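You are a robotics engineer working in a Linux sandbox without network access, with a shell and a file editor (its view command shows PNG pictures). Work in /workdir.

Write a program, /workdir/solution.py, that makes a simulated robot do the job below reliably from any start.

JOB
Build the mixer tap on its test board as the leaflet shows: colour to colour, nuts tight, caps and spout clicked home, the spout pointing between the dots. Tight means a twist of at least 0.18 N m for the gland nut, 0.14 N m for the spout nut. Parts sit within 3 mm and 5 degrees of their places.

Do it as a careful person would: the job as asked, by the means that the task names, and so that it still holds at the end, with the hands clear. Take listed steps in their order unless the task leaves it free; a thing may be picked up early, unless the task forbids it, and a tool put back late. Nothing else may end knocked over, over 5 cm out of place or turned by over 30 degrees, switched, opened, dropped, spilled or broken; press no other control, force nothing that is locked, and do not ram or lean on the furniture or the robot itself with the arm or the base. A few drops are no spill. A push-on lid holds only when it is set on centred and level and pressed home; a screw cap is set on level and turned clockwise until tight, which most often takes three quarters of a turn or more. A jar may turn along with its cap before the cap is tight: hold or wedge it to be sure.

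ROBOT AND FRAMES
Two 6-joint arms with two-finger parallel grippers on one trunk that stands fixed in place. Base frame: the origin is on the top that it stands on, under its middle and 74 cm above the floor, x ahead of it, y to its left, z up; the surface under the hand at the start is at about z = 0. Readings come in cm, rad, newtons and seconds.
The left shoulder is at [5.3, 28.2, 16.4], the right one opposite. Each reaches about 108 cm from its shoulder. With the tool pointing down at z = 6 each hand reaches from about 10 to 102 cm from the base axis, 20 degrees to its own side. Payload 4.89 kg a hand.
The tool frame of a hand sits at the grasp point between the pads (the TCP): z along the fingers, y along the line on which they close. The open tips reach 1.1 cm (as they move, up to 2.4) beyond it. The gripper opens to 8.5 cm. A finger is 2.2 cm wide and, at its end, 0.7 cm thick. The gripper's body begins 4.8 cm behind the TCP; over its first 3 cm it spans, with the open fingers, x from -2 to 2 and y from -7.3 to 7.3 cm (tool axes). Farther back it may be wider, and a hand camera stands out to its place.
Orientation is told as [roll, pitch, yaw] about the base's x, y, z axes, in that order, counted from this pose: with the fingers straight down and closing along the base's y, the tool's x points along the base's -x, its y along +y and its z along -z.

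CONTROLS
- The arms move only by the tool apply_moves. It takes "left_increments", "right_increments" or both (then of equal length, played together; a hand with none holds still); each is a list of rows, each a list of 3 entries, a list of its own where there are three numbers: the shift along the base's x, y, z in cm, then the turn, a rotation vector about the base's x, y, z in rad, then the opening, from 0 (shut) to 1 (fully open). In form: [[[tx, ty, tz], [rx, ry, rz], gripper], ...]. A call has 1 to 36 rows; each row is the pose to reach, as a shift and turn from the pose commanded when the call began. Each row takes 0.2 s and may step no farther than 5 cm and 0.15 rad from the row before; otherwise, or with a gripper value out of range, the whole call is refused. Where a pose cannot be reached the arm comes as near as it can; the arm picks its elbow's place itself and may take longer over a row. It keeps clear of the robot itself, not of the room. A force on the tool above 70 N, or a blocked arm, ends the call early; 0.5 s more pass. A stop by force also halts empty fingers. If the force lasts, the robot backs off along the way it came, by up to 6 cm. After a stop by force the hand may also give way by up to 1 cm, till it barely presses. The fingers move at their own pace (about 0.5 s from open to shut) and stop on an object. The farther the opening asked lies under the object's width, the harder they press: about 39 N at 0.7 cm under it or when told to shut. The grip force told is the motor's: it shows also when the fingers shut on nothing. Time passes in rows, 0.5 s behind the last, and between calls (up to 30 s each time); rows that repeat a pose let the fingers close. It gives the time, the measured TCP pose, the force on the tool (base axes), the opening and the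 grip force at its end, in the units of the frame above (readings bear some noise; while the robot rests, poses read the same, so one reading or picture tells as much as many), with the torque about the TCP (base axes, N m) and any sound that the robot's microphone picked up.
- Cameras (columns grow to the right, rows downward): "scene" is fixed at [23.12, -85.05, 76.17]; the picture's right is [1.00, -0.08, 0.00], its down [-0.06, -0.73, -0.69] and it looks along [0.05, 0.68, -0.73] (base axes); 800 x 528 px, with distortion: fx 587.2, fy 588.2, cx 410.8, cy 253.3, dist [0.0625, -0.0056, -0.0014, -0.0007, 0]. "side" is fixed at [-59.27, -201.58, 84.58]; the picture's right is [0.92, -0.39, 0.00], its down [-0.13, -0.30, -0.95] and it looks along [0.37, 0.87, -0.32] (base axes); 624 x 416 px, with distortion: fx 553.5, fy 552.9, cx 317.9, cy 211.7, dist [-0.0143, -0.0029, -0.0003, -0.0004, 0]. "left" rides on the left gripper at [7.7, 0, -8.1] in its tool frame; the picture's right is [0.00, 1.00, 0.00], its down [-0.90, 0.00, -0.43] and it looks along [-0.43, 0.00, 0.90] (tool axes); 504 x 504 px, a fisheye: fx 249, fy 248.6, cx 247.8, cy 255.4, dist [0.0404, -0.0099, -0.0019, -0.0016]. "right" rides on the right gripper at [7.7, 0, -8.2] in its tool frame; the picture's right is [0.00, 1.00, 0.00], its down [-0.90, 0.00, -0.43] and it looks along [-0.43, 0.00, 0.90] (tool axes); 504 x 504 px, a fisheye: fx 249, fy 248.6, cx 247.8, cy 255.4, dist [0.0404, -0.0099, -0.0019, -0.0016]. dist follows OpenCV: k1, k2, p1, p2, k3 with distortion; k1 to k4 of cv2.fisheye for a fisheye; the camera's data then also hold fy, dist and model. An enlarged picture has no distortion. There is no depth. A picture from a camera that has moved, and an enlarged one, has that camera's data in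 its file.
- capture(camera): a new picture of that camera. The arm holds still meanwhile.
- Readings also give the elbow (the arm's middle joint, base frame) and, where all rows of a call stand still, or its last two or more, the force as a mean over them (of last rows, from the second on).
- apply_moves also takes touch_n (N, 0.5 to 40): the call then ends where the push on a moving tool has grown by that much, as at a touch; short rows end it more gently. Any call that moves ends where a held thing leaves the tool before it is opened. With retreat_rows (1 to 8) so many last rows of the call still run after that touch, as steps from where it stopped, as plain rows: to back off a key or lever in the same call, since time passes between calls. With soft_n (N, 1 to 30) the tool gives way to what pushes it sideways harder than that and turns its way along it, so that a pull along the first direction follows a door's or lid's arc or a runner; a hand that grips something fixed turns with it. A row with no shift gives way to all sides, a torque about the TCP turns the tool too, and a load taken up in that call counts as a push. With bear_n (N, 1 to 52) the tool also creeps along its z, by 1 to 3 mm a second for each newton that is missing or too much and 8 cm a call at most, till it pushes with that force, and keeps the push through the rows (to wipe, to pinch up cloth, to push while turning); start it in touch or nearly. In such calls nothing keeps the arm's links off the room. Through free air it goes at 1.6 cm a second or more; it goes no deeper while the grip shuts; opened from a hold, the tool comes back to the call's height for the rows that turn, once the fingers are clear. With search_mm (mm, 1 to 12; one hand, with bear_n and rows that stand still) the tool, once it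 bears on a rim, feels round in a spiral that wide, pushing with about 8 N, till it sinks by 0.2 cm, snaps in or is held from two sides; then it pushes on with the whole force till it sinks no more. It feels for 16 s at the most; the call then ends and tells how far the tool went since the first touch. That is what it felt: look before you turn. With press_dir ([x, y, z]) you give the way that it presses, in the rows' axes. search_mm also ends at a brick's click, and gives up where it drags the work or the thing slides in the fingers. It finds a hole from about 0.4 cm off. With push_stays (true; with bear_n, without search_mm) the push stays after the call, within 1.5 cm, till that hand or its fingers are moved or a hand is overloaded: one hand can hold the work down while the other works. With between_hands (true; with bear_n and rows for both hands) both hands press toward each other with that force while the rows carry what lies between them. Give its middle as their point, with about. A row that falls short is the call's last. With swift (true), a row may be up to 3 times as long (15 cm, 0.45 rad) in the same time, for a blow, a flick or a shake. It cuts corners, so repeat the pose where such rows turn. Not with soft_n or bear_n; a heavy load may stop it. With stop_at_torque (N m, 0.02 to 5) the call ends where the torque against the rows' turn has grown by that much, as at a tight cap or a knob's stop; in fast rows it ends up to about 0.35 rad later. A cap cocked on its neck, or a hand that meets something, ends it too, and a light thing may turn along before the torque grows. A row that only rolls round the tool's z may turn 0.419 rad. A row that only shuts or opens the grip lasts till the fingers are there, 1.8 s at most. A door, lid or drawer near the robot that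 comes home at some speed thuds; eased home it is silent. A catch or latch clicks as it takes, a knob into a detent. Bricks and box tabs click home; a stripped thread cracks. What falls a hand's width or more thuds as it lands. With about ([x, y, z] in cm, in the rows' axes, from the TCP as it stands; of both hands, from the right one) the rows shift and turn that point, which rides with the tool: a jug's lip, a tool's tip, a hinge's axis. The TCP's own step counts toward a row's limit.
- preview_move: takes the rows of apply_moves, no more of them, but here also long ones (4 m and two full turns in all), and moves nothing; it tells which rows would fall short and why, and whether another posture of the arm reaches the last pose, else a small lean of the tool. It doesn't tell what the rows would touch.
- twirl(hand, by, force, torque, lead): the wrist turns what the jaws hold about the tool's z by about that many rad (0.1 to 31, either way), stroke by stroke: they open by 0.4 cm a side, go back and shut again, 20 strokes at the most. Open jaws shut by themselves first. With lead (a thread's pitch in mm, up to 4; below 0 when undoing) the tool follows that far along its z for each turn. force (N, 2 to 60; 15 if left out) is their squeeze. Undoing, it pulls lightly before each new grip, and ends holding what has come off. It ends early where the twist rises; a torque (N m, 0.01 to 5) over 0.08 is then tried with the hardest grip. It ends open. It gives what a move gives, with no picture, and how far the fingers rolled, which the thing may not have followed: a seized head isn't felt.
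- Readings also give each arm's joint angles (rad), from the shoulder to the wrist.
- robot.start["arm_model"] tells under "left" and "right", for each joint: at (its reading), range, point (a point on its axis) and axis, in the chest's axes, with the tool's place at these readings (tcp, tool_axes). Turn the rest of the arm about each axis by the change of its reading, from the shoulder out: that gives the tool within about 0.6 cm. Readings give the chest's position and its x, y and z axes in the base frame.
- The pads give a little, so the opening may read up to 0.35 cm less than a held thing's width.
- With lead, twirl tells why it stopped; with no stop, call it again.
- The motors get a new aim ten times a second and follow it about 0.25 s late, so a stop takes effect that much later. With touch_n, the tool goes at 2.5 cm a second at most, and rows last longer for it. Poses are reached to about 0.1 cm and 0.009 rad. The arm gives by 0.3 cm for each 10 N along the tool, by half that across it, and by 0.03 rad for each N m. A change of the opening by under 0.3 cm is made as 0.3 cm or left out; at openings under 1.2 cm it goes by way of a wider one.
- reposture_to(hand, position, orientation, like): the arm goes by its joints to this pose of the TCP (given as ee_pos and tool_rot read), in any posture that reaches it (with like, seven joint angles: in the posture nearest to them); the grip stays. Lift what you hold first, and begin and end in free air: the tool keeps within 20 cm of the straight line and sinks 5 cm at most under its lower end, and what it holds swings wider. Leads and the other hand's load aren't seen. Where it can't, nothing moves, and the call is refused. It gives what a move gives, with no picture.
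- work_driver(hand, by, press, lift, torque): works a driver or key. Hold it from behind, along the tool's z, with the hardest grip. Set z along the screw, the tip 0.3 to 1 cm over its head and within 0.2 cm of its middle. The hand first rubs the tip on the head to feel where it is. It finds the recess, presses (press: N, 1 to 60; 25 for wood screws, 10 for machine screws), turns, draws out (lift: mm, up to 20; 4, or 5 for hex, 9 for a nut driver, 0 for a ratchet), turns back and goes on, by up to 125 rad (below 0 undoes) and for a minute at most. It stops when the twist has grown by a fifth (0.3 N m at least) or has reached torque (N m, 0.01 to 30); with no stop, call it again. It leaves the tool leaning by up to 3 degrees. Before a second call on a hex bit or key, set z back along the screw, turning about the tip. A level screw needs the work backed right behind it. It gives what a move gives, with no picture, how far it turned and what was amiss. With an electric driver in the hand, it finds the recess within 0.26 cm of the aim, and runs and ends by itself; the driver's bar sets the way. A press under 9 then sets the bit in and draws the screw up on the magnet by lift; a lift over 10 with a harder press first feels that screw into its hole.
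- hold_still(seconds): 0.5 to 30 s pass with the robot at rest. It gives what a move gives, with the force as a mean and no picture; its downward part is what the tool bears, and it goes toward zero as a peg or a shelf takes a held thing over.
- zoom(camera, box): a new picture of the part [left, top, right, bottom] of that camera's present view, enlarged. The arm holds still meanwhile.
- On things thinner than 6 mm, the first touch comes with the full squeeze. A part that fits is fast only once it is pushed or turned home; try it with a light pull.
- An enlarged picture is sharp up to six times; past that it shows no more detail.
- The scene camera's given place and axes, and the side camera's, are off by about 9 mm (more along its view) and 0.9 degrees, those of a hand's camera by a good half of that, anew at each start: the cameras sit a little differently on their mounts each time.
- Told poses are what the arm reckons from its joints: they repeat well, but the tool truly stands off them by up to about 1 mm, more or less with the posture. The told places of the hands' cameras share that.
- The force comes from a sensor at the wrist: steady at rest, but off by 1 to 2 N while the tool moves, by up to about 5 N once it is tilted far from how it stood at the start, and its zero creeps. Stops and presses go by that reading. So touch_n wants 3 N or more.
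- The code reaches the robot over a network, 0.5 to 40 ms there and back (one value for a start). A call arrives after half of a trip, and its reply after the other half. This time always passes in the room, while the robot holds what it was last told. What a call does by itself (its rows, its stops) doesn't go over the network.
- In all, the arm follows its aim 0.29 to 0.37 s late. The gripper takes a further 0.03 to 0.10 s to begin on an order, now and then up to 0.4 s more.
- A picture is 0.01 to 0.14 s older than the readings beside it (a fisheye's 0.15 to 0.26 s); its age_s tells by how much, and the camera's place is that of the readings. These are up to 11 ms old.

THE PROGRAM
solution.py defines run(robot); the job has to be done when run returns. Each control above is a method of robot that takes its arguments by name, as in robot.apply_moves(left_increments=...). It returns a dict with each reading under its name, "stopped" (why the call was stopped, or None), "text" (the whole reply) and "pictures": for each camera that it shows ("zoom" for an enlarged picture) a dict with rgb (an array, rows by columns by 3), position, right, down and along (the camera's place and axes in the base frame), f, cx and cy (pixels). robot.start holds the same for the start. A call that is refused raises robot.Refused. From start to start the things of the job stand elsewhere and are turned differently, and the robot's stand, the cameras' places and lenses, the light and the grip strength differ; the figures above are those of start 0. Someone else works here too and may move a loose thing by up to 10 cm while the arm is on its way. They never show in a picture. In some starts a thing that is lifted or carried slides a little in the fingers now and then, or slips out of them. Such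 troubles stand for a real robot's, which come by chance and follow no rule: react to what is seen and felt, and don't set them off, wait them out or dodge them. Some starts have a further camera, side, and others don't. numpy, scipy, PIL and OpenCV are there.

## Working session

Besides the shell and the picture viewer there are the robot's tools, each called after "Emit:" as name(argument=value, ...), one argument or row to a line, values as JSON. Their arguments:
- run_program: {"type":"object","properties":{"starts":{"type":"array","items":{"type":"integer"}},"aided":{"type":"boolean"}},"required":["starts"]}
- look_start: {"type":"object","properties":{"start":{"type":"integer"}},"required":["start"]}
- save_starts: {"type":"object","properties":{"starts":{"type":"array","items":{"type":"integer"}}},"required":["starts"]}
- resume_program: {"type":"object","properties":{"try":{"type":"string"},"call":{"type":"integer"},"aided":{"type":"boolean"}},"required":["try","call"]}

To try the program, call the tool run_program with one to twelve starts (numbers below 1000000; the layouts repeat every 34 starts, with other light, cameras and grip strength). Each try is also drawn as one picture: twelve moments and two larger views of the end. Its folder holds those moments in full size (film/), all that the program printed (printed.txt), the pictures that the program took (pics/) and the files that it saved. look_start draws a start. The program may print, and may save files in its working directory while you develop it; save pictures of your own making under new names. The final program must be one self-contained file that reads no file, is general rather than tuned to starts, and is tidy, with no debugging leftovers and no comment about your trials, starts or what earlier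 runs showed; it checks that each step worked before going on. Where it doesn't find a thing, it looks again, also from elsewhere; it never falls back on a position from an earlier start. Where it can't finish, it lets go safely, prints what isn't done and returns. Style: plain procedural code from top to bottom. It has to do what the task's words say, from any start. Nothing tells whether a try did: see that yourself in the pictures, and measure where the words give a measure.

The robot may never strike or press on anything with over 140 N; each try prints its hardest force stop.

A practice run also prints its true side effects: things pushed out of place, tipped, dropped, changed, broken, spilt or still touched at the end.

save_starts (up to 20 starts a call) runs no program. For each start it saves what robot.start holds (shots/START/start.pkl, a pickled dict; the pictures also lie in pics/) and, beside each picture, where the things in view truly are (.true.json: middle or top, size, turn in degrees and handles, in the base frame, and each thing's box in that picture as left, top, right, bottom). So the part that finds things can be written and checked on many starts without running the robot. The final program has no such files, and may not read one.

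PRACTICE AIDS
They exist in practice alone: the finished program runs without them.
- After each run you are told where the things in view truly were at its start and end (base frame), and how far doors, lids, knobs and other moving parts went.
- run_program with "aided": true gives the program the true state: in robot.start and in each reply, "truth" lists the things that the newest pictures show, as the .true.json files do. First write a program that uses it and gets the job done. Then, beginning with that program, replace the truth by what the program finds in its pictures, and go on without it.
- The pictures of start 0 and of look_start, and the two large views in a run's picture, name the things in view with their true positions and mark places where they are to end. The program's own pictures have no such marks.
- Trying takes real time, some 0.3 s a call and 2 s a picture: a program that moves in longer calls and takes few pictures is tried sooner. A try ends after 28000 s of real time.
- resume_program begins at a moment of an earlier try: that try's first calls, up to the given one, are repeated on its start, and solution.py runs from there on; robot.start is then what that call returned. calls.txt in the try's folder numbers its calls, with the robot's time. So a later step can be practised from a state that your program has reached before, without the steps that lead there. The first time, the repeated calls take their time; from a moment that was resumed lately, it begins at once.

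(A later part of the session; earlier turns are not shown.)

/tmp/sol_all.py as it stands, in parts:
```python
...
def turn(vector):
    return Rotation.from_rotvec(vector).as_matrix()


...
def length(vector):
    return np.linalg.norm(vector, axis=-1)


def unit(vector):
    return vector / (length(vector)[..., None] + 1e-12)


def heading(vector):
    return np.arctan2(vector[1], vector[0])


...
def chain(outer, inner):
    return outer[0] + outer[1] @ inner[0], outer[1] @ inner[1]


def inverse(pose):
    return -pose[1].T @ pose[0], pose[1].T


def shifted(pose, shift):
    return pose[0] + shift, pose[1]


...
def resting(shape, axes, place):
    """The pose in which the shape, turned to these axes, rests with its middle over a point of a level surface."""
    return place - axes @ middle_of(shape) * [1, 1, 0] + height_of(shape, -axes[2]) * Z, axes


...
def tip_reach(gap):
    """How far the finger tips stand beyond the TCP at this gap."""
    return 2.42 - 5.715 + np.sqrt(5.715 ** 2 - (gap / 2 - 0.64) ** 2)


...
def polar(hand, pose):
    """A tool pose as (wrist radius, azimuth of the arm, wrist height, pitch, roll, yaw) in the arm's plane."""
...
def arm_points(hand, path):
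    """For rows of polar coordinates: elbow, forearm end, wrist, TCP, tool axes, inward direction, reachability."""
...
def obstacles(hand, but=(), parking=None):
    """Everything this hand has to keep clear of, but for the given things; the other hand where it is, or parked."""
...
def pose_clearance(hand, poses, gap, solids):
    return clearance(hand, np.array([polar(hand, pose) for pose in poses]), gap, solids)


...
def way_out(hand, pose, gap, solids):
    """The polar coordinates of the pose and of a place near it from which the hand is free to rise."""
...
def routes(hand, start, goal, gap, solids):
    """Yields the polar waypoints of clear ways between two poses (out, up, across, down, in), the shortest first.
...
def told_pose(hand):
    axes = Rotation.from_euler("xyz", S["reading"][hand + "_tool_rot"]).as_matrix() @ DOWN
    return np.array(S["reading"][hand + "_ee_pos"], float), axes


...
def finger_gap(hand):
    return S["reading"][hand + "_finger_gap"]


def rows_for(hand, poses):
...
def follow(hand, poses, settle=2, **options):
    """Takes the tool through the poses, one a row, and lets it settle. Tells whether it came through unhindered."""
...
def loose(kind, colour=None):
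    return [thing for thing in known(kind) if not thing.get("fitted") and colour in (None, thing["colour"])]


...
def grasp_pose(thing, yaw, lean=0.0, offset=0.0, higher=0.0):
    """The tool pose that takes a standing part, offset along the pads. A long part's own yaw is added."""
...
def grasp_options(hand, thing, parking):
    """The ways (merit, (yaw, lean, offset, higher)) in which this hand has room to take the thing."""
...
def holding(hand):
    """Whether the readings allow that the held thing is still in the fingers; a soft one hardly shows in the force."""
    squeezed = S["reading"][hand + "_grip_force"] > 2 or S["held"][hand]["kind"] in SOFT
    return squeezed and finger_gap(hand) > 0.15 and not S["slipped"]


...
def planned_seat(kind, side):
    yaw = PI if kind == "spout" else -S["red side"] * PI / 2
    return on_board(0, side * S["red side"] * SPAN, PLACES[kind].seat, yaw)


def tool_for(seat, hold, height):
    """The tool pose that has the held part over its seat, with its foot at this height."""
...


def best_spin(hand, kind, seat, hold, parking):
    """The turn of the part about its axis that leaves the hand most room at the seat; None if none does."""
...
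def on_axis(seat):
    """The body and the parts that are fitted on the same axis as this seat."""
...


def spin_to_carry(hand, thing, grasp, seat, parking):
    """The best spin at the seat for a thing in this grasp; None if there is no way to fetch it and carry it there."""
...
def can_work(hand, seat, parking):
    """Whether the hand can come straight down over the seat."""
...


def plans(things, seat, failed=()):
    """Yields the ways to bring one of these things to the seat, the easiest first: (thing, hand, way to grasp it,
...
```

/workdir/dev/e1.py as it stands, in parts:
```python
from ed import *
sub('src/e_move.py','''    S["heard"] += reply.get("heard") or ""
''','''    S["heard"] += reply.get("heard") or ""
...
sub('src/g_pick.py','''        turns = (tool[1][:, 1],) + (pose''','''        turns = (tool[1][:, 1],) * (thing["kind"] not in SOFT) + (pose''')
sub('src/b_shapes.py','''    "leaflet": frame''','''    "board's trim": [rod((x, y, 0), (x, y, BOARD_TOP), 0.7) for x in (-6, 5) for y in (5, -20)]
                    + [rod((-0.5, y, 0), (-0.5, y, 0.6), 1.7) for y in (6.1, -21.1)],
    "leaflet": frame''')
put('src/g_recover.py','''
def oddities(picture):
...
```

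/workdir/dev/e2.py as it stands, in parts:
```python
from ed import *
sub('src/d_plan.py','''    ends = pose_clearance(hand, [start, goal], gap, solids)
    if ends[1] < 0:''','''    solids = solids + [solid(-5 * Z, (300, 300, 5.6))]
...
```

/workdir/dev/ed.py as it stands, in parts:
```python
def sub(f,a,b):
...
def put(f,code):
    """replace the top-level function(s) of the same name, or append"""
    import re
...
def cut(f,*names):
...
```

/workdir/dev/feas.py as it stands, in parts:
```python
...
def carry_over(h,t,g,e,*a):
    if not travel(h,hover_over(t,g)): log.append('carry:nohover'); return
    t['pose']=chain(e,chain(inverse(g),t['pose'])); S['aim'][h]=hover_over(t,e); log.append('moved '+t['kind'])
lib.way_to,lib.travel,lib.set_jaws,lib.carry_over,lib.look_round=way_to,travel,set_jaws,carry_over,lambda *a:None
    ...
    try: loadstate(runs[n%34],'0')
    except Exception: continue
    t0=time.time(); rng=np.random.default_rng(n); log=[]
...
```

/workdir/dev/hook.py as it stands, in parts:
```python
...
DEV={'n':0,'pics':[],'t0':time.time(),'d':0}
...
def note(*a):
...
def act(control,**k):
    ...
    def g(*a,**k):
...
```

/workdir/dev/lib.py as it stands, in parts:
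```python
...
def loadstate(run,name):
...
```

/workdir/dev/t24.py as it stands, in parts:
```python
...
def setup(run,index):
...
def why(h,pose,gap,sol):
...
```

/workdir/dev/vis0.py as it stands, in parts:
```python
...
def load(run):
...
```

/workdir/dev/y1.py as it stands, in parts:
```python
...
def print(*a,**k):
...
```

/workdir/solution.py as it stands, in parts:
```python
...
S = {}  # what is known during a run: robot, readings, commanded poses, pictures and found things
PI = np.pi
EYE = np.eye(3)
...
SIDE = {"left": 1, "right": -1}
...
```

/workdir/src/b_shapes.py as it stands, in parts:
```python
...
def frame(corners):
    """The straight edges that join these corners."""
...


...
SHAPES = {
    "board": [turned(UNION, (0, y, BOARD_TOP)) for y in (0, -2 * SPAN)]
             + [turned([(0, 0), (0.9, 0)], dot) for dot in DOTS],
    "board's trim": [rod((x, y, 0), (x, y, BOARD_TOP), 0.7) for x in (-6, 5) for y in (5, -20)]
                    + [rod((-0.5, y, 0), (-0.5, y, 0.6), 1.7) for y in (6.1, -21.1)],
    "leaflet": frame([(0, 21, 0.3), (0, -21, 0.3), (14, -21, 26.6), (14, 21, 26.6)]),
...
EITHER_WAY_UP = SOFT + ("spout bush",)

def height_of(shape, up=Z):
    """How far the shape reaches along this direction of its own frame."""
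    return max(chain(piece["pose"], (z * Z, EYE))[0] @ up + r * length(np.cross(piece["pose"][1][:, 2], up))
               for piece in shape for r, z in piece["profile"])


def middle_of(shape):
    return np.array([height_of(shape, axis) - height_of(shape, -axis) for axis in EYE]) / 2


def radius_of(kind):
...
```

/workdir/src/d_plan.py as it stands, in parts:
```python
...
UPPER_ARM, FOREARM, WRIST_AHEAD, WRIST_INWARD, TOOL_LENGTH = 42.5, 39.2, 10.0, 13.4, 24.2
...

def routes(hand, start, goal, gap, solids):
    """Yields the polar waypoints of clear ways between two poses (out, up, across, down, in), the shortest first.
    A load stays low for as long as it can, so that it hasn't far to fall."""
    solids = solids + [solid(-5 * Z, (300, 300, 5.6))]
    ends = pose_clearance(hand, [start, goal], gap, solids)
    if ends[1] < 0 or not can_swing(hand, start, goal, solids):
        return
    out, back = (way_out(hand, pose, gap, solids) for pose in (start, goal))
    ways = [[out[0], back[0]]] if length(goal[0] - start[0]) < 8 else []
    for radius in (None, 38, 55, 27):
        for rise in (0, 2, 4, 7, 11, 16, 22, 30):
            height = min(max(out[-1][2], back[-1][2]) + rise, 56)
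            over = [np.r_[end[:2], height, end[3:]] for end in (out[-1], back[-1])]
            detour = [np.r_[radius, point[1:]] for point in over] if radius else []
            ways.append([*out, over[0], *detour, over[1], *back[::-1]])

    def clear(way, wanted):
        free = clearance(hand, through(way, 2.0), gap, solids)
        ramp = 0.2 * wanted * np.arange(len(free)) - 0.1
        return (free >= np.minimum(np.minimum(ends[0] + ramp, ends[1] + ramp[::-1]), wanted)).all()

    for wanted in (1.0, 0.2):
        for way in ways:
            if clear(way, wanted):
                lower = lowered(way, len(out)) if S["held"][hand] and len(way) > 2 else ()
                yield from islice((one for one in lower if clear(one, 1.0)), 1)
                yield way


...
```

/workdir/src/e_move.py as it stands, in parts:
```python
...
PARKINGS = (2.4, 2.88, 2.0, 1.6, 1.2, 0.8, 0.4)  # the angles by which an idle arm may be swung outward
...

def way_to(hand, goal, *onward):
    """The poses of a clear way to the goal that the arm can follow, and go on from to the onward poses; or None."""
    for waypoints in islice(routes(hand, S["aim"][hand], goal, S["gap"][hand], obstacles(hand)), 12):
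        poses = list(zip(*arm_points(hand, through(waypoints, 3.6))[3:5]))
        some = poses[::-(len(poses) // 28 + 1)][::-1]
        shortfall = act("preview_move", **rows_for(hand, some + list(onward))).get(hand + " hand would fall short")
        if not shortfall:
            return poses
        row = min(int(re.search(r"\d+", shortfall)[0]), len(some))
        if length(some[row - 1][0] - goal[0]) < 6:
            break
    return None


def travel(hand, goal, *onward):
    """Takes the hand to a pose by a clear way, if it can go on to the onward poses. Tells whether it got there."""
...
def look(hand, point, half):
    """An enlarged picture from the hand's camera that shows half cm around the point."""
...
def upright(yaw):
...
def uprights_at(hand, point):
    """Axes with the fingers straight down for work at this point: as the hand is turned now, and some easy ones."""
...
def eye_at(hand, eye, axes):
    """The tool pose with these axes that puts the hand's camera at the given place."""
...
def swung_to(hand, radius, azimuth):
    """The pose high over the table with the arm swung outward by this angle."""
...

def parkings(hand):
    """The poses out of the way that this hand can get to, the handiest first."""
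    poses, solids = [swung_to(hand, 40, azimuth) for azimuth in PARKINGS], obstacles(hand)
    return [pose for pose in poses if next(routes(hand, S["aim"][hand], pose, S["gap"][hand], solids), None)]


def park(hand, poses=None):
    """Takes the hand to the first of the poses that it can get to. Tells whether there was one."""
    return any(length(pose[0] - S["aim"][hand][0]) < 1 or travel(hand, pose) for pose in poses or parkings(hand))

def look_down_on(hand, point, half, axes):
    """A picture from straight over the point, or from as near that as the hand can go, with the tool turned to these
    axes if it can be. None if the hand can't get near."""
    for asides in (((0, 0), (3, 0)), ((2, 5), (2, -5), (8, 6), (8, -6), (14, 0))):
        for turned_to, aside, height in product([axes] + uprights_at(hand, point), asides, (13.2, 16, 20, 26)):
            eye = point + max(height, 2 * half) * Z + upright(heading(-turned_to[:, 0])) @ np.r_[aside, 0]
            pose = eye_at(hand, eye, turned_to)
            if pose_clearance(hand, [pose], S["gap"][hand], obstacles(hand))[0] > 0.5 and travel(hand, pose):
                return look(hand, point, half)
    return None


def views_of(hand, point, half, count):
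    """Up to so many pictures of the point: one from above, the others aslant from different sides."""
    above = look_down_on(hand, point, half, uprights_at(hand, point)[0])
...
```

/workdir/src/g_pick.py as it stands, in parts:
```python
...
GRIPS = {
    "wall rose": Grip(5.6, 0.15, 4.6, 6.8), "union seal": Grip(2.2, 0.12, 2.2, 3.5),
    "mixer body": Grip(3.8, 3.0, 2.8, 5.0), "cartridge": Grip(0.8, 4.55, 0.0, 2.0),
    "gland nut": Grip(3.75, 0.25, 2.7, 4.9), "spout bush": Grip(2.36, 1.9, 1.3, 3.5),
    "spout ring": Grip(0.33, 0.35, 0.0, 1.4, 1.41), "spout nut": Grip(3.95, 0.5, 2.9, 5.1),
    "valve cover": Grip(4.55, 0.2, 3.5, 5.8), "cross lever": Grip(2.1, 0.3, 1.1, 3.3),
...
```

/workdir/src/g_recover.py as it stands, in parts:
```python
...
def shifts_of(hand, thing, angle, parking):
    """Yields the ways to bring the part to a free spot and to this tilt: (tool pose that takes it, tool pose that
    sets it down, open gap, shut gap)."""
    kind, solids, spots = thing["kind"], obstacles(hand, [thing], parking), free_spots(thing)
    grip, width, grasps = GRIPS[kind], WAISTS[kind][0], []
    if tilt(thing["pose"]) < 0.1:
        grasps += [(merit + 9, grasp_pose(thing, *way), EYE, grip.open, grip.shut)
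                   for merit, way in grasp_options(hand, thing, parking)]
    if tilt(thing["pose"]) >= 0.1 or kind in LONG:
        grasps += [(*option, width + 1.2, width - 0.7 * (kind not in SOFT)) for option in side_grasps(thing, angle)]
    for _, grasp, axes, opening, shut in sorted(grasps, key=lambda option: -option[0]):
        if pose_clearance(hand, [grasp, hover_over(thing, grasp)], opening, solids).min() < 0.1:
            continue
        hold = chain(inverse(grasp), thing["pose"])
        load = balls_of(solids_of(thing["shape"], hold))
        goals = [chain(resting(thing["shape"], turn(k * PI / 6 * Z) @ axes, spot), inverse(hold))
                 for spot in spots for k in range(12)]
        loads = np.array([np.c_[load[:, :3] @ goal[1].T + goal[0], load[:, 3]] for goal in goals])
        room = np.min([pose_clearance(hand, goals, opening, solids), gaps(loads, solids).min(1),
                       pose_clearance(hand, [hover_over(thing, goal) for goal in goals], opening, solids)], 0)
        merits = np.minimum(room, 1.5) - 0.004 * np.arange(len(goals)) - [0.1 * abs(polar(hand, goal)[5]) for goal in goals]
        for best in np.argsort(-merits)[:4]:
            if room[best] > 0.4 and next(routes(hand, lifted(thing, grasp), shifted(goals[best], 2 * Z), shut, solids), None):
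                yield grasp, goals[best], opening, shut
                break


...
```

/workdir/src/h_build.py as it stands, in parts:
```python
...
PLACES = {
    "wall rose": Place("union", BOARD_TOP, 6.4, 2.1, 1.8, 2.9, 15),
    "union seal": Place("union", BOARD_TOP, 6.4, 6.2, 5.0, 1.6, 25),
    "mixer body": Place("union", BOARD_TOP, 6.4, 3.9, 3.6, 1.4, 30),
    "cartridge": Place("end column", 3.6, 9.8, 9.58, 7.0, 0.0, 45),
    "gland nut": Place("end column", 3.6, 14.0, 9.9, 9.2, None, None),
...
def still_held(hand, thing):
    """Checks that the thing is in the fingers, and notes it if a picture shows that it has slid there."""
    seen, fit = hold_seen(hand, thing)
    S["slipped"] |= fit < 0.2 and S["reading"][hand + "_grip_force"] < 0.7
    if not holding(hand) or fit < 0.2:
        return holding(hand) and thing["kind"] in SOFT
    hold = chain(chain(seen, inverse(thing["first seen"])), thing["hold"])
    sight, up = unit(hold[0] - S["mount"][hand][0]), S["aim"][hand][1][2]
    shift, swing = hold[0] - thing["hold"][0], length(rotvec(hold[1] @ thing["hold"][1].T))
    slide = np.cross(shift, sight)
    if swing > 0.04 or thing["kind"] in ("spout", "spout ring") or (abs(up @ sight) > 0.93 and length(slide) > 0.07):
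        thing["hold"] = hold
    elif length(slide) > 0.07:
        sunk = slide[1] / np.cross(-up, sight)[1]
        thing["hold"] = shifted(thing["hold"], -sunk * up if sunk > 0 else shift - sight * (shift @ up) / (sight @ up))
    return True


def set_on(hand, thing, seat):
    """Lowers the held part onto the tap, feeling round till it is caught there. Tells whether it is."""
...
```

```bash
cd /workdir/dev; cat /tmp/f1.txt | cut -c1-600; pkill -f feas.py; python - <<'E'
from ed import *
put('src/e_move.py','''
def look_down_on(hand, point, half, axes):
    """A picture from straight over the point, or from as near that as the hand can go, with the tool turned much
    like these axes if it can be. None if the hand can't get near."""
    stances = [upright(heading(-axes[:, 0])), axes] + uprights_at(hand, point)
    for asides in (((0, 0), (3, 0)), ((2, 5), (2, -5), (8, 6), (8, -6), (14, 0))):
        for stance, aside, height in product(stances, asides, (13.2, 16, 20, 26)):
            eye = point + max(height, 2 * half) * Z + upright(heading(-stance[:, 0])) @ np.r_[aside, 0]
            pose = eye_at(hand, eye, stance)
            if (unit(point - eye) @ stance @ S["mount"][hand][1][:, 2] > 0.64
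                    and pose_clearance(hand, [pose], S["gap"][hand], obstacles(hand))[0] > 0.5 and travel(hand, pose)):
                return look(hand, point, half)
    return None
''')
sub('dev/feas.py',"log=[]\n","log=L()\n")
sub('dev/feas.py',"def way_to(","class L(list):\n    def append(s,x):\n        list.append(s,x)\n        if len(sys.argv)>2: print('%.0f'%(time.time()-t0),x,flush=True)\ndef way_to(")
sub('dev/feas.py',"log.append('moved '+t['kind'])","log.append('moved %s %s %s>%s'%(h[0],t['kind'],g[0][:2].round(),e[0][:2].round()))")
E
(OMP_NUM_THREADS=1 timeout 500 python feas.py 7,19 > /tmp/f1.txt 2>&1 &) ; OMP_NUM_THREADS=1 timeout -s INT 400 python -m cProfile -s cumtime feas.py 30, v > /tmp/f2.txt 2>&1; cut -c1-320 /tmp/f1.txt; head -45 /tmp/f2.txt | cut -c1-130
```

```text
7; 189s; moved l cross lever [38.  7.]>[ 30. -38.]; moved l spout bush [ 36. -56.]>[ 43. -31.]; laid 148s
19; 78s; laid 34s; s4 [36.1 38.4]; moved l mixer body [37. 39.]>[37. 25.]; s8 none; s13 none
3 s1 none
50 s3 [ 25.8 -50.4]
52 moved r union seal [ 26. -51.]>[42. 31.]
59 s3 [42. 30.]
60 moved r union seal [42. 30.]>[30. 38.]
67 s3 [30. 38.]
68 moved r union seal [30. 38.]>[42. 24.]
170 moved r cartridge [ 18. -61.]>[42. 30.]
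173 moved r spout bush [ 10. -60.]>[41. 18.]
177 moved r cross lever [ 36. -63.]>[12. 16.]
247 laid 173s
30; 348s; s1 none; s3 [ 25.8 -50.4]; moved r union seal [ 26. -51.]>[42. 31.]; s3 [42. 30.]; moved r union seal [42. 30.]>[30. 38.
         222817993 function calls (222799109 primitive calls) in 348.570 seconds

   Ordered by: cumulative time

   ncalls  tottime  percall  cumtime  percall filename:lineno(function)
    512/1    0.003    0.000  348.571  348.571 {built-in method builtins.exec}
        1    0.002    0.002  348.571  348.571 feas.py:1(<module>)
       92    0.067    0.001  320.729    3.486 sol_all.py:1574(plans)
3686/1487    0.015    0.000  304.371    0.205 {built-in method builtins.next}
    28901   12.261    0.000  263.038    0.009 sol_all.py:477(clearance)
     4759    0.219    0.000  258.324    0.054 sol_all.py:523(routes)
    16421    0.463    0.000  232.648    0.014 sol_all.py:539(clear)
    60028   54.916    0.001  186.071    0.003 sol_all.py:443(gaps)
        1    0.000    0.000  173.246  173.246 sol_all.py:1624(lay_out)
       21    0.001    0.000  163.630    7.792 sol_all.py:1597(choose)
        2    0.003    0.001  158.830   79.415 sol_all.py:1609(out_of_reach)
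      108    0.023    0.000   97.431    0.902 sol_all.py:716(parkings)
39013/38611    0.022    0.000   83.591    0.002 {built-in method builtins.any}
      468    0.004    0.000   81.285    0.174 sol_all.py:1567(can_work)
  2584577    4.462    0.000   79.186    0.000 distance.py:2793(cdist)
     2577    0.014    0.000   79.164    0.031 sol_all.py:1570(<genexpr>)
      331    0.042    0.000   77.802    0.235 sol_all.py:1554(spin_to_carry)
      163    0.223    0.001   74.583    0.458 sol_all.py:1083(grasp_options)
  2584577   72.458    0.000   72.458    0.000 {built-in method scipy.spatial._distance_pybind.cdist_euclidean}
     8633    0.151    0.000   46.579    0.005 sol_all.py:488(pose_clearance)
   361095    0.309    0.000   45.157    0.000 fromnumeric.py:51(_wrapfunc)
    60028    0.110    0.000   44.553    0.001 fromnumeric.py:2018(nonzero)
    60028   44.250    0.001   44.250    0.001 {method 'nonzero' of 'numpy.ndarray' objects}
   114270    0.607    0.000   37.501    0.000 sol_all.py:1058(hover_over)
   732845    0.308    0.000   37.440    0.000 {built-in method builtins.max}
   119297    0.061    0.000   37.374    0.000 sol_all.py:146(height_of)
   993253    3.358    0.000   37.131    0.000 sol_all.py:148(<genexpr>)
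  1101996   11.158    0.000   36.794    0.000 numeric.py:1556(cross)
```

```bash
cd /workdir/dev; python - <<'E'
from ed import *
put('src/e_move.py','''
def parkings(hand):
    """Yields the poses out of the way that this hand can get to, the handiest first."""
    for azimuth in PARKINGS:
        pose = swung_to(hand, 40, azimuth)
        if next(routes(hand, S["aim"][hand], pose, S["gap"][hand], obstacles(hand)), None):
            yield pose
''')
put('src/b_shapes.py','''
def height_of(shape, up=Z):
    """How far the shape reaches along this direction of its own frame."""
    heights = []
    for piece in shape:
        origin, axes = piece["pose"]
        along = axes[:, 2] @ up
        heights.append(origin @ up + (piece["profile"] @ [abs(1 - along ** 2) ** 0.5, along]).max())
    return max(heights)
''')
E
grep -n 'height_of(.*,' ../src/*.py | grep -v 'height_of([a-zA-Z\["\]]*)' | cut -c1-140 | head -5
cat > t25.py <<'E'
from t24 import *
for i in (1,3,6,17):
  T,seat=setup('052_start30',i)
  for az in (2.4,2.88,2.0,1.6):
    print(i,az,[why('left',(np.r_[seat[0][:2],z],upright(0)),3,obstacles('left',on_axis(seat),swung_to('right',40,az)))[1:] for z in (seat[0][2]+3,seat[0][2]+8)])
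E
python t25.py
```

```text
../src/b_shapes.py:70:def height_of(shape, up=Z):
../src/b_shapes.py:81:    return np.array([height_of(shape, axis) - height_of(shape, -axis) for axis in EYE]) / 2
../src/b_shapes.py:90:    return place - axes @ middle_of(shape) * [1, 1, 0] + height_of(shape, -axes[2]) * Z, axes
../src/h_build.py:145:        picture = look_down_on(hand, foot + height_of(shape) * Z, 2.7, axes)
1 2.4 [(array([0.2]), ['t1 [ 16.5 -27.5   3.4] 0.2']), (array([1.5]), [])]
1 2.88 [(array([0.2]), ['t1 [ 16.5 -27.5   3.4] 0.2']), (array([1.5]), [])]
1 2.0 [(array([0.2]), ['t1 [ 16.5 -27.5   3.4] 0.2']), (array([1.5]), [])]
1 1.6 [(array([0.2]), ['t1 [ 16.5 -27.5   3.4] 0.2']), (array([-0.5]), ['f16 [ 19.9 -37.4  34.6] -0.1', 't32 [ 20.  -36.2  39.2] -0.5'])]
3 2.4 [(array([0.8]), []), (array([3.8]), [])]
3 2.88 [(array([0.8]), []), (array([3.8]), [])]
3 2.0 [(array([0.8]), []), (array([3.8]), [])]
3 1.6 [(array([0.1]), ['f16 [ 19.9 -37.4  34.6] 0.2', 't32 [ 20.  -36.2  39.2] 0.1']), (array([-1.1]), ['f16 [ 20.  -36.2  39.2] -1.1', 't32 [ 20.  -34.9  43.7] -1.1'])]
6 2.4 [(array([1.6]), []), (array([4.]), [])]
6 2.88 [(array([1.6]), []), (array([4.]), [])]
6 2.0 [(array([1.6]), []), (array([4.]), [])]
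6 1.6 [(array([-0.6]), ['f16 [ 19.9 -37.4  34.6] -0.1', 't32 [ 20.  -36.2  39.2] -0.6']), (array([-1.8]), ['f16 [ 20.  -36.2  39.2] -1.3', 't32 [ 20.  -34.9  43.7] -1.8'])]
17 2.4 [(array([4.]), []), (array([0.6]), [])]
17 2.88 [(array([4.]), []), (array([4.]), [])]
17 2.0 [(array([4.]), []), (array([-0.]), ['t32 [ 11.6 -32.2  57.4] -0.0'])]
17 1.6 [(array([-2.]), ['f16 [ 20.  -34.9  43.7] -1.8', 't32 [ 20.  -34.9  43.7] -2.0']), (array([-3.2]), ['f16 [ 20.  -33.7  48.3] -3.0', 't32 [ 20.  -33.7  48.3] -3.2'])]
```

```bash
cd /workdir/dev; cat > t25.py <<'E'
from t24 import *
T,seat=setup('052_start30',3)
print([t['pose'][0] for t in T]); t=T[0]; t['pose']=(np.array([42.,24,0]),EYE); pk=S['aim']['right']
print(can_work('left',seat,pk),len(list(parkings('right'))))
o=sorted(grasp_options('left',t,pk))[::-1]; print(len(o),o[0]); g=grasp_pose(t,*o[0][1]); hold=chain(inverse(g),t['pose'])
print(best_spin('left','union seal',seat,hold,pk)); 
for z in (6.2,8.4): print(why('left',tool_for(seat,hold,z),3.5,obstacles('left',on_axis(seat),pk)))
print(spin_to_carry('left',t,g,seat,pk))
S['aim']['right']=(np.array([42,24,5.]),upright(1)); print(len(list(parkings('right'))),len(list(plans([t],seat))))
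E
python t25.py
```

```text
[array([ 26.807, -69.951,   0.   ]), array([ 25.794, -50.437,   0.   ])]
True 7
26 (np.float64(1.2058299447552705), (np.float64(5.497787143782138), 0, 0, 0))
(array([0., 0., 0.]), array([[ 0.5  , -0.866,  0.   ],
       [ 0.866,  0.5  ,  0.   ],
       [ 0.   ,  0.   ,  1.   ]]))
(array([70.29, -1.23, 16.52,  0.  ,  0.  , -1.13]), array([1.1]), [])
(array([70.29, -1.23, 18.72,  0.  ,  0.  , -1.13]), array([2.6]), [])
(array([0., 0., 0.]), array([[ 0.5  , -0.866,  0.   ],
       [ 0.866,  0.5  ,  0.   ],
       [ 0.   ,  0.   ,  1.   ]]))
7 52
```

```bash
cd /workdir/dev; sed "s/^                log.append('s%d %s'%(i,loose.*/                pickle.dump(S,open('\/tmp\/S.pkl','wb')); sys.exit()/" feas.py > feas2.py; python feas2.py 30, v; cat > t25.py <<'E'
from t24 import *
S.update(pickle.load(open('/tmp/S.pkl','rb'))); seat=planned_seat('union seal',-1); t=loose('union seal')[0]; t['pose']=(np.array([42.,24,0]),EYE)
print([polar(h,S['aim'][h]) for h in SIDE],S['gap'])
for pk in parkings('right'):
    print(can_work('left',seat,pk),[why('left',(seat[0]+8*Z,a),2,obstacles('left',on_axis(seat),pk))[1:] for a in uprights_at('left',seat[0])[:2]])
o=sorted(grasp_options('left',t,pk))[::-1]; pk=next(parkings('right')); g=grasp_pose(t,*o[0][1]); hold=chain(inverse(g),t['pose'])
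sp=best_spin('left','union seal',seat,hold,pk); print(sp is not None,spin_to_carry('left',t,g,seat,pk))
print([(t['kind'],t['pose'][0].round()) for t in S['things'] if length(t['pose'][0]-seat[0])<12])
E
python t25.py
```

```text
2 s1 none
[array([39.991,  2.4  , 45.815,  0.   ,  0.   , -0.001]), array([35.354,  0.88 , 18.339,  0.   ,  0.   , -0.16 ])] {'left': 4.02, 'right': 3.5}
True [(array([3.4]), []), (array([4.]), [])]
True [(array([3.4]), []), (array([4.]), [])]
True [(array([3.4]), []), (array([4.]), [])]
False [(array([-1.2]), ['f16 [ 20.  -36.2  39.2] -1.1', 't12 [ 19.9 -39.9  25.5] -1.2']), (array([-1.1]), ['f16 [ 20.  -36.2  39.2] -1.1', 't32 [ 20.  -34.9  43.7] -1.1'])]
False [(array([-6.6]), ['f16 [ 16.6 -31.2  39.2] -6.4', 't32 [ 16.6 -31.2  39.2] -6.6']), (array([-6.6]), ['f16 [ 16.6 -31.2  39.2] -6.4', 't32 [ 16.6 -31.2  39.2] -6.6'])]
False [(array([-6.2]), ['f16 [ 12.4 -28.8  34.6] -5.6', 't10 [ 16.  -32.2  16.4] -6.2']), (array([-6.1]), ['f16 [ 12.4 -28.8  34.6] -5.6', 't28 [ 14.2 -30.6  25.5] -6.1'])]
False [(array([-6.4]), ['f15 [  6.8 -27.3  34.6] -0.8', 't10 [ 11.5 -29.1  16.4] -6.4']), (array([-7.5]), ['f15 [  6.8 -27.3  34.6] -0.8', 't23 [ 11.5 -29.1  16.4] -7.5'])]
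True (array([0., 0., 0.]), array([[ 0.5  , -0.866,  0.   ],
       [ 0.866,  0.5  ,  0.   ],
       [ 0.   ,  0.   ,  1.   ]]))
[('spout nut', array([ 25., -21.,   0.])), ('cross lever', array([ 25., -34.,   0.]))]
```

```bash
cd /workdir/dev; sed "s/^                continue/                pickle.dump(S,open('\/tmp\/S.pkl','wb')); sys.exit()/" feas.py > feas2.py; python feas2.py 30, v; cat > t25.py <<'E'
from t24 import *
S.update(pickle.load(open('/tmp/S.pkl','rb'))); seat=planned_seat('union seal',-1); t=loose('union seal')[0]
print([polar(h,S['aim'][h]) for h in SIDE],S['gap'],len(list(parkings('right'))))
sol=obstacles('right'); print(why('right',S['aim']['right'],3.5,sol),way_out('right',S['aim']['right'],3.5,sol))
P=polar('right',S['aim']['right'])
for z in (10,20,30,40,46): print(z,why('right',[x[0] for x in arm_points('right',np.r_[P[:2],z,P[3:]][None])[3:5]],3.5,sol))
E
python t25.py
```

```text
2 s1 none
40 s3 [ 25.8 -50.4]
41 moved r union seal [ 26. -51.]>[42. 31.]
[array([39.991,  2.4  , 45.815,  0.   ,  0.   , -0.001]), array([88.973,  0.944, 11.638,  0.3  , -0.011,  0.036])] {'left': 4.02, 'right': 3.5} 0
(array([88.97,  0.94, 11.64,  0.3 , -0.01,  0.04]), array([2.1]), []) [array([88.973,  0.944, 11.638,  0.3  , -0.011,  0.036]), array([85.173,  0.951, 12.638,  0.3  , -0.009,  0.029])]
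10 (array([88.97,  0.94, 10.  ,  0.3 , -0.01,  0.04]), array([0.9]), [])
20 (array([88.97,  0.94, 20.  ,  0.3 , -0.01,  0.04]), array([-9.]), [])
30 (array([88.97,  0.94, 30.  ,  0.3 , -0.01,  0.04]), array([-9.]), [])
40 (array([88.97,  0.94, 40.  ,  0.3 , -0.01,  0.04]), array([-9.]), [])
46 (array([88.97,  0.94, 46.  ,  0.3 , -0.01,  0.04]), array([-9.]), [])
```

```bash
cd /workdir/dev; python - <<'E'
from ed import *
sub('src/d_plan.py','''            over = [np.r_[end[:2], height, end[3:]] for end in (out[-1], back[-1])]
            detour = [np.r_[radius, point[1:]] for point in over] if radius else []
            ways.append([*out, over[0], *detour, over[1], *back[::-1]])
''','''            up, down = (climb(end, height) for end in (out[-1], back[-1]))
            detour = [np.r_[radius, point[1:]] for point in (up[-1], down[-1])] if radius else []
            ways.append([*out, *up, *detour, *down[::-1], *back[::-1]])
''')
sub('src/d_plan.py','def routes(','''def climb(point, height):
    """The polar waypoints up to this height of the wrist; a stretched arm has to draw in on the way."""
    reach = np.sqrt((UPPER_ARM + FOREARM - 2) ** 2 - height ** 2) + 8
    if point[0] < reach or height < point[2] + 12:
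        return [np.r_[point[:2], height, point[3:]]]
    return [np.r_[point[:2], point[2] + 12, point[3:]], np.r_[reach, point[1], height, point[3:]]]


def routes(''')
sub('src/g_recover.py','''        merits = np.minimum(room, 1.5) - 0.004 * np.arange(len(goals)) - [0.1 * abs(polar(hand, goal)[5]) for goal in goals]
''','''        radius, *_, yaw = np.transpose([polar(hand, goal) for goal in goals])
        merits = np.minimum(room, 1.5) - 0.004 * np.arange(len(goals)) - 0.1 * abs(yaw) - 0.1 * np.maximum(radius - 80, 0)
''')
sub('src/h_build.py','''        thing["hold"] = shifted(thing["hold"], -sunk * up if sunk > 0 else shift - sight * (shift @ up) / (sight @ up))
    return True
''','''        thing["hold"] = shifted(thing["hold"], -sunk * up if sunk > 0 else shift - sight * (shift @ up) / (sight @ up))
    top = chain(thing["hold"], (height_of(thing["shape"]) * Z, EYE))[0][2]
    S["slipped"] |= thing["kind"] == "union seal" and top > tip_reach(finger_gap(hand)) + 0.1
    return not S["slipped"]
''')
E
cat > z1.py <<'E'
# fault injection: drop the load part-way along the carry, once for each kind in DROPS
_rng=None
_deliver=deliver
def deliver(hand,thing,seat):
    global _rng
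    if _rng is None: _rng=np.random.default_rng(int(abs(S['fix']['left'][0][0])*1e7)+globals().get('SEED',0))
    k=thing['kind']; seen=DEV.setdefault('dropped',set())
    if k in DROPS and S['step'] not in seen and holding(hand) and _rng.random()<DROPS[k]:
        seen.add(S['step'])
        poses=way_to(hand,tool_for(seat,thing['hold'],PLACES[k].entry+1.5))
        if poses:
            n=int(_rng.uniform(0.1,1)*len(poses)); poses=(poses+poses[-1:]*4)[:n+4]
            if len(poses)>20: follow(hand,poses[:-20],0); poses=poses[-20:]
            rows=rows_for(hand,poses)
            for r in rows[hand+'_increments'][-4:]: r[2]=min(1,(finger_gap(hand)+.7)/8.5)
            act('apply_moves',**rows); S['aim'][hand]=told_pose(hand); S['slipped']=True
            note('!! INJECTED',k,chain(S['aim'][hand],thing['hold'])[0])
    return _deliver(hand,thing,seat)
DROPS={k:.5 for k in GRIPS if k!='spout'}
E
cat > t25.py <<'E'
from t24 import *
loadstate('052_start25','0')
for h in SIDE: S['aim'][h]=swung_to(h,40,2.4)
for k in GRIPS:
  if k=='spout': continue
  for tl in (PI/2,PI):
    if tl>2 and k in EITHER_WAY_UP+('cartridge',): continue
    t=dict(kind=k,shape=SHAPES[k],pose=resting(SHAPES[k],turn(.4*Z)@turn(tl*X),np.array([42.,-33,0]))); t0=time.time()
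    steady=np.arctan2(t["shape"][0]["profile"][1, 0], 0.6 * height_of(t["shape"]))
    for a in (0,.5*steady,.7*steady,.85*steady,PI/2):
        r=next(shifts_of('right',t,a,None),None)
        if r: break
    print(k,round(np.degrees(tl)),'steady',round(np.degrees(steady)),'->',round(np.degrees(a)),r and [round(np.degrees(np.arccos(-p[1][2,2]))) for p in r[:2]],'%.0fs'%(time.time()-t0))
E
(OMP_NUM_THREADS=1 timeout 500 python feas.py 30,1 > /tmp/f1.txt 2>&1 &) ; timeout 500 python t25.py; sleep 100; cat /tmp/f1.txt
```

```text
wall rose 90 steady 72 -> 0 [30, 60] 0s
wall rose 180 steady 72 -> 90 [23, 67] 5s
union seal 90 steady 68 -> 0 [30, 60] 0s
mixer body 90 steady 27 -> 0 [22, 68] 0s
mixer body 180 steady 27 -> 90 [45, 45] 1s
cartridge 90 steady 15 -> 0 [60, 30] 0s
gland nut 90 steady 66 -> 0 [45, 45] 0s
gland nut 180 steady 66 -> 90 [60, 30] 3s
spout bush 90 steady 32 -> 0 [52, 38] 0s
spout ring 90 steady 73 -> 0 [38, 52] 0s
spout nut 90 steady 59 -> 0 [45, 45] 0s
spout nut 180 steady 59 -> 90 [60, 30] 3s
valve cover 90 steady 62 -> 0 [45, 45] 0s
valve cover 180 steady 62 -> 90 [30, 60] 5s
cross lever 90 steady 46 -> 0 [30, 60] 0s
cross lever 180 steady 46 -> 90 [60, 30] 1s
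index cap 90 steady 55 -> 0 [30, 60] 0s
index cap 180 steady 55 -> 90 None 1s
```

```bash
cd /workdir && ls && wc -l src/*.py && cat /tmp/f1.txt | tail -30; cat src/a_head.py src/b_shapes.py
```

```text
dev
keep
pics
runs
shots
solution.py
src
start0
   76 src/a_head.py
  104 src/b_shapes.py
  169 src/c_vision.py
  224 src/d_plan.py
  197 src/e_move.py
  115 src/f_find.py
  161 src/f_survey.py
  205 src/g_pick.py
  257 src/g_recover.py
  316 src/h_build.py
   14 src/i_run.py
 1838 total
"""Builds the mixer tap on its test board, following the leaflet.

Lengths are in cm, angles in rad. A pose is a pair (position, 3x3 axes). A part's own frame has its
origin in the middle of its foot and z up its axis.
"""
import re
from collections import namedtuple
from itertools import islice, product

import cv2
import numpy as np
from scipy.optimize import least_squares
from scipy.spatial.distance import cdist
from scipy.spatial.transform import Rotation

S = {}  # what is known during a run: robot, readings, commanded poses, pictures and found things

PI = np.pi
EYE = np.eye(3)
X, Y, Z = EYE
DOWN = np.diag([-1.0, 1.0, -1.0])
HALF_TURN = np.zeros(3), np.diag([-1.0, -1.0, 1.0])
SIDE = {"left": 1, "right": -1}
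OTHER = {"left": "right", "right": "left"}


# ---------------------------------------------------------------- geometry

def turn(vector):
    return Rotation.from_rotvec(vector).as_matrix()


def rotvec(axes):
    return Rotation.from_matrix(axes).as_rotvec()


def wrap(angle):
    return (angle + PI) % (2 * PI) - PI


def length(vector):
    return np.linalg.norm(vector, axis=-1)


def unit(vector):
    return vector / (length(vector)[..., None] + 1e-12)


def heading(vector):
    return np.arctan2(vector[1], vector[0])


def circle(radius, height):
    return turn(np.arange(24)[:, None] * PI / 12 * Z) @ [radius, 0, height]


def chain(outer, inner):
    return outer[0] + outer[1] @ inner[0], outer[1] @ inner[1]


def inverse(pose):
    return -pose[1].T @ pose[0], pose[1].T


def shifted(pose, shift):
    return pose[0] + shift, pose[1]


def blend(start, goal, share):
    return start[0] + share * (goal[0] - start[0]), turn(share * rotvec(goal[1] @ start[1].T)) @ start[1]


def tilt(pose):
    return np.arccos(np.clip(pose[1][2, 2], -1, 1))


# ---------------------------------------------------------------- shapes of the parts

def turned(profile, at=(0, 0, 0), axes=EYE, creases=True):
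    """A solid of revolution from its (radius, height) profile, listed anticlockwise."""
    profile = np.array(profile, float)
    cells = np.round(profile * 50).astype(np.int32) + [0, 2]
    inside = np.zeros(cells.max(0)[::-1] + 3, np.uint8)
    inside = cv2.erode(cv2.fillPoly(inside, [cells], 1), np.ones((3, 3)))
    return {"profile": profile, "pose": (np.array(at, float), axes), "inside": inside > 0, "creases": creases}


def rod(start, end, radius, creases=True):
    along = np.subtract(end, start)
    axes = Rotation.align_vectors([unit(along)], [Z])[0].as_matrix()
    return turned([(0, 0), (radius, 0), (radius, length(along)), (0, length(along))], start, axes, creases)


def frame(corners):
    """The straight edges that join these corners."""
    return [rod(a, b, 0.04, False) for a, b in zip(corners, corners[1:] + corners[:1])]


SPAN = 7.5  # from the middle of the tap to either union
BOARD_TOP = 1.8
STAND_FLOOR = 0.3  # where the foot of the spout rests in its stand
STAND_PLAY = 0.026  # by how much the spout's weight tips it there
DOTS = [(-4.5, 0, BOARD_TOP), (-4.5, -2 * SPAN, BOARD_TOP)]  # the board's origin lies under its left union
UNION = [(0, 0), (1.25, 0), (1.25, 3.1), (1.15, 3.23), (0.7, 3.23), (0.7, 4.4), (0.6, 4.6), (0.48, 4.6), (0, 4.6)]
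END_COLUMN = [(1.3, 0), (1.9, 0), (1.9, 5.3), (1.54, 5.3), (1.54, 5.9), (1.46, 6.18), (1.22, 6.18), (1.16, 6.05),
              (1.16, 3.0), (0, 3.0), (0, 2.8), (1.3, 2.2)]
MID_COLUMN = [(0, 2.9), (1.9, 2.9), (1.9, 5.3), (1.6, 5.3), (1.6, 5.9), (1.52, 6.18), (1.33, 6.18), (1.27, 6.05),
              (1.27, 3.6), (0, 3.6)]
NECK = [(5.5 - 5.5 * np.cos(angle), 0, 13.5 + 5.5 * np.sin(angle)) for angle in np.linspace(0, PI, 13)]
SHAPES = {
    "board": [turned(UNION, (0, y, BOARD_TOP)) for y in (0, -2 * SPAN)]
             + [turned([(0, 0), (0.9, 0)], dot) for dot in DOTS],
    "board's trim": [rod((x, y, 0), (x, y, BOARD_TOP), 0.7) for x in (-6, 5) for y in (5, -20)]
                    + [rod((-0.5, y, 0), (-0.5, y, 0.6), 1.7) for y in (6.1, -21.1)],
    "leaflet": frame([(0, 21, 0.3), (0, -21, 0.3), (14, -21, 26.6), (14, 21, 26.6)]),
    "union": [turned(UNION)],
    "end column": [turned(END_COLUMN)],
    "middle column": [turned(MID_COLUMN)],
    "stem": [turned([(0, 6.3), (0.4, 6.3), (0.4, 6.88), (0.32, 7.0), (0, 7.0)])],
    "wall rose": [turned([(1.55, 0), (2.8, 0), (2.8, 0.9), (1.8, 1.5), (1.3, 1.5), (1.3, 0.2)])],
    "union seal": [turned([(0.82, 0), (1.2, 0.03), (1.2, 0.75), (0.82, 0.8), (0.75, 0.68), (0.75, 0.12)])],
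    "mixer body": [turned(END_COLUMN, (SPAN, 0, 0)), turned(MID_COLUMN), turned(END_COLUMN, (-SPAN, 0, 0)),
                   rod((1.5, 0, 4.15), (6, 0, 4.15), 1.05, False), rod((-6, 0, 4.15), (-1.5, 0, 4.15), 1.05, False)],
    "cartridge": [turned([(0, 0), (1.1, 0.1), (1.1, 2.95), (0.7, 3.0), (0.7, 4.35), (0.4, 4.4), (0.4, 6.88),
                          (0.32, 7.0), (0, 7.0)])],
    "gland nut": [turned([(1.55, 0), (1.87, 0), (1.87, 1.4), (0.85, 1.4), (0.78, 1.27), (0.78, 0.85),
                          (1.55, 0.85)])],
    "spout bush": [turned([(0.95, 0), (1.18, 0.1), (1.18, 3.15), (1.01, 3.2), (0.95, 3.05)])],
    "spout ring": [turned([(1.31, 0), (1.57, 0.05), (1.57, 0.73), (1.31, 0.8), (1.25, 0.68), (1.25, 0.12)])],
    "spout nut": [turned([(1.65, 0), (1.97, 0), (1.97, 2.0), (1.03, 2.0), (0.97, 1.86), (0.97, 1.5),
                          (1.65, 1.5)])],
    "valve cover": [turned([(2.0, 0), (2.3, 0), (2.3, 1.0), (1.3, 2.0), (0.77, 2.0), (0.77, 1.0), (2.0, 1.0)])],
    "cross lever": [turned([(0.47, 0.1), (1.1, 0.05), (1.1, 1.74), (0.55, 1.8), (0.47, 1.65)]),
                    rod((0.9, 0, 1.0), (3.4, 0, 1.0), 0.38), rod((-3.4, 0, 1.0), (-0.9, 0, 1.0), 0.38)],
    "index cap": [turned([(0.45, 0), (0.95, 0), (0.95, 0.88), (0.75, 1.1), (0, 1.1), (0, 0.6), (0.45, 0.6)])],
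    "spout": [turned([(0, 0), (0.87, 0), (0.87, 2.95), (1.31, 2.95), (1.31, 3.62), (1.1, 3.7), (0, 3.7)]),
              rod((0, 0, 3.7), NECK[0], 0.9, False), rod((11, 0, 12.5), NECK[-1], 0.9, False),
              rod((11, 0, 10.9), (11, 0, 12.5), 1.05)] + [rod(a, b, 0.9, False) for a, b in zip(NECK, NECK[1:])],
    "stand": [turned([(0, 0), (2.6, 0), (2.6, 3.3), (0, 3.3)])],
}
LONG = {"mixer body": 9.4, "cross lever": 3.4, "spout": 12.0}  # how far the parts that aren't round reach out
SOFT = ("union seal", "spout ring")
EITHER_WAY_UP = SOFT + ("spout bush",)


def height_of(shape, up=Z):
    """How far the shape reaches along this direction of its own frame."""
    heights = []
    for piece in shape:
        origin, axes = piece["pose"]
        along = axes[:, 2] @ up
        heights.append(origin @ up + (piece["profile"] @ [abs(1 - along ** 2) ** 0.5, along]).max())
    return max(heights)


def middle_of(shape):
    return np.array([height_of(shape, axis) - height_of(shape, -axis) for axis in EYE]) / 2


def radius_of(kind):
    return LONG.get(kind, SHAPES[kind][0]["profile"][:, 0].max())


def resting(shape, axes, place):
    """The pose in which the shape, turned to these axes, rests with its middle over a point of a level surface."""
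    return place - axes @ middle_of(shape) * [1, 1, 0] + height_of(shape, -axes[2]) * Z, axes


def place_of(thing):
    """The point under the thing's middle, at the height of its lowest point."""
    origin, axes = thing["pose"]
    return origin - resting(thing["shape"], axes, np.zeros(3))[0]


def focus_of(thing):
    """The middle and the half width of a close picture of the thing."""
    height = height_of(thing["shape"])
    return thing["pose"][0] + 0.65 * height * thing["pose"][1][:, 2], max(radius_of(thing["kind"]), 0.35 * height) + 1.5
```

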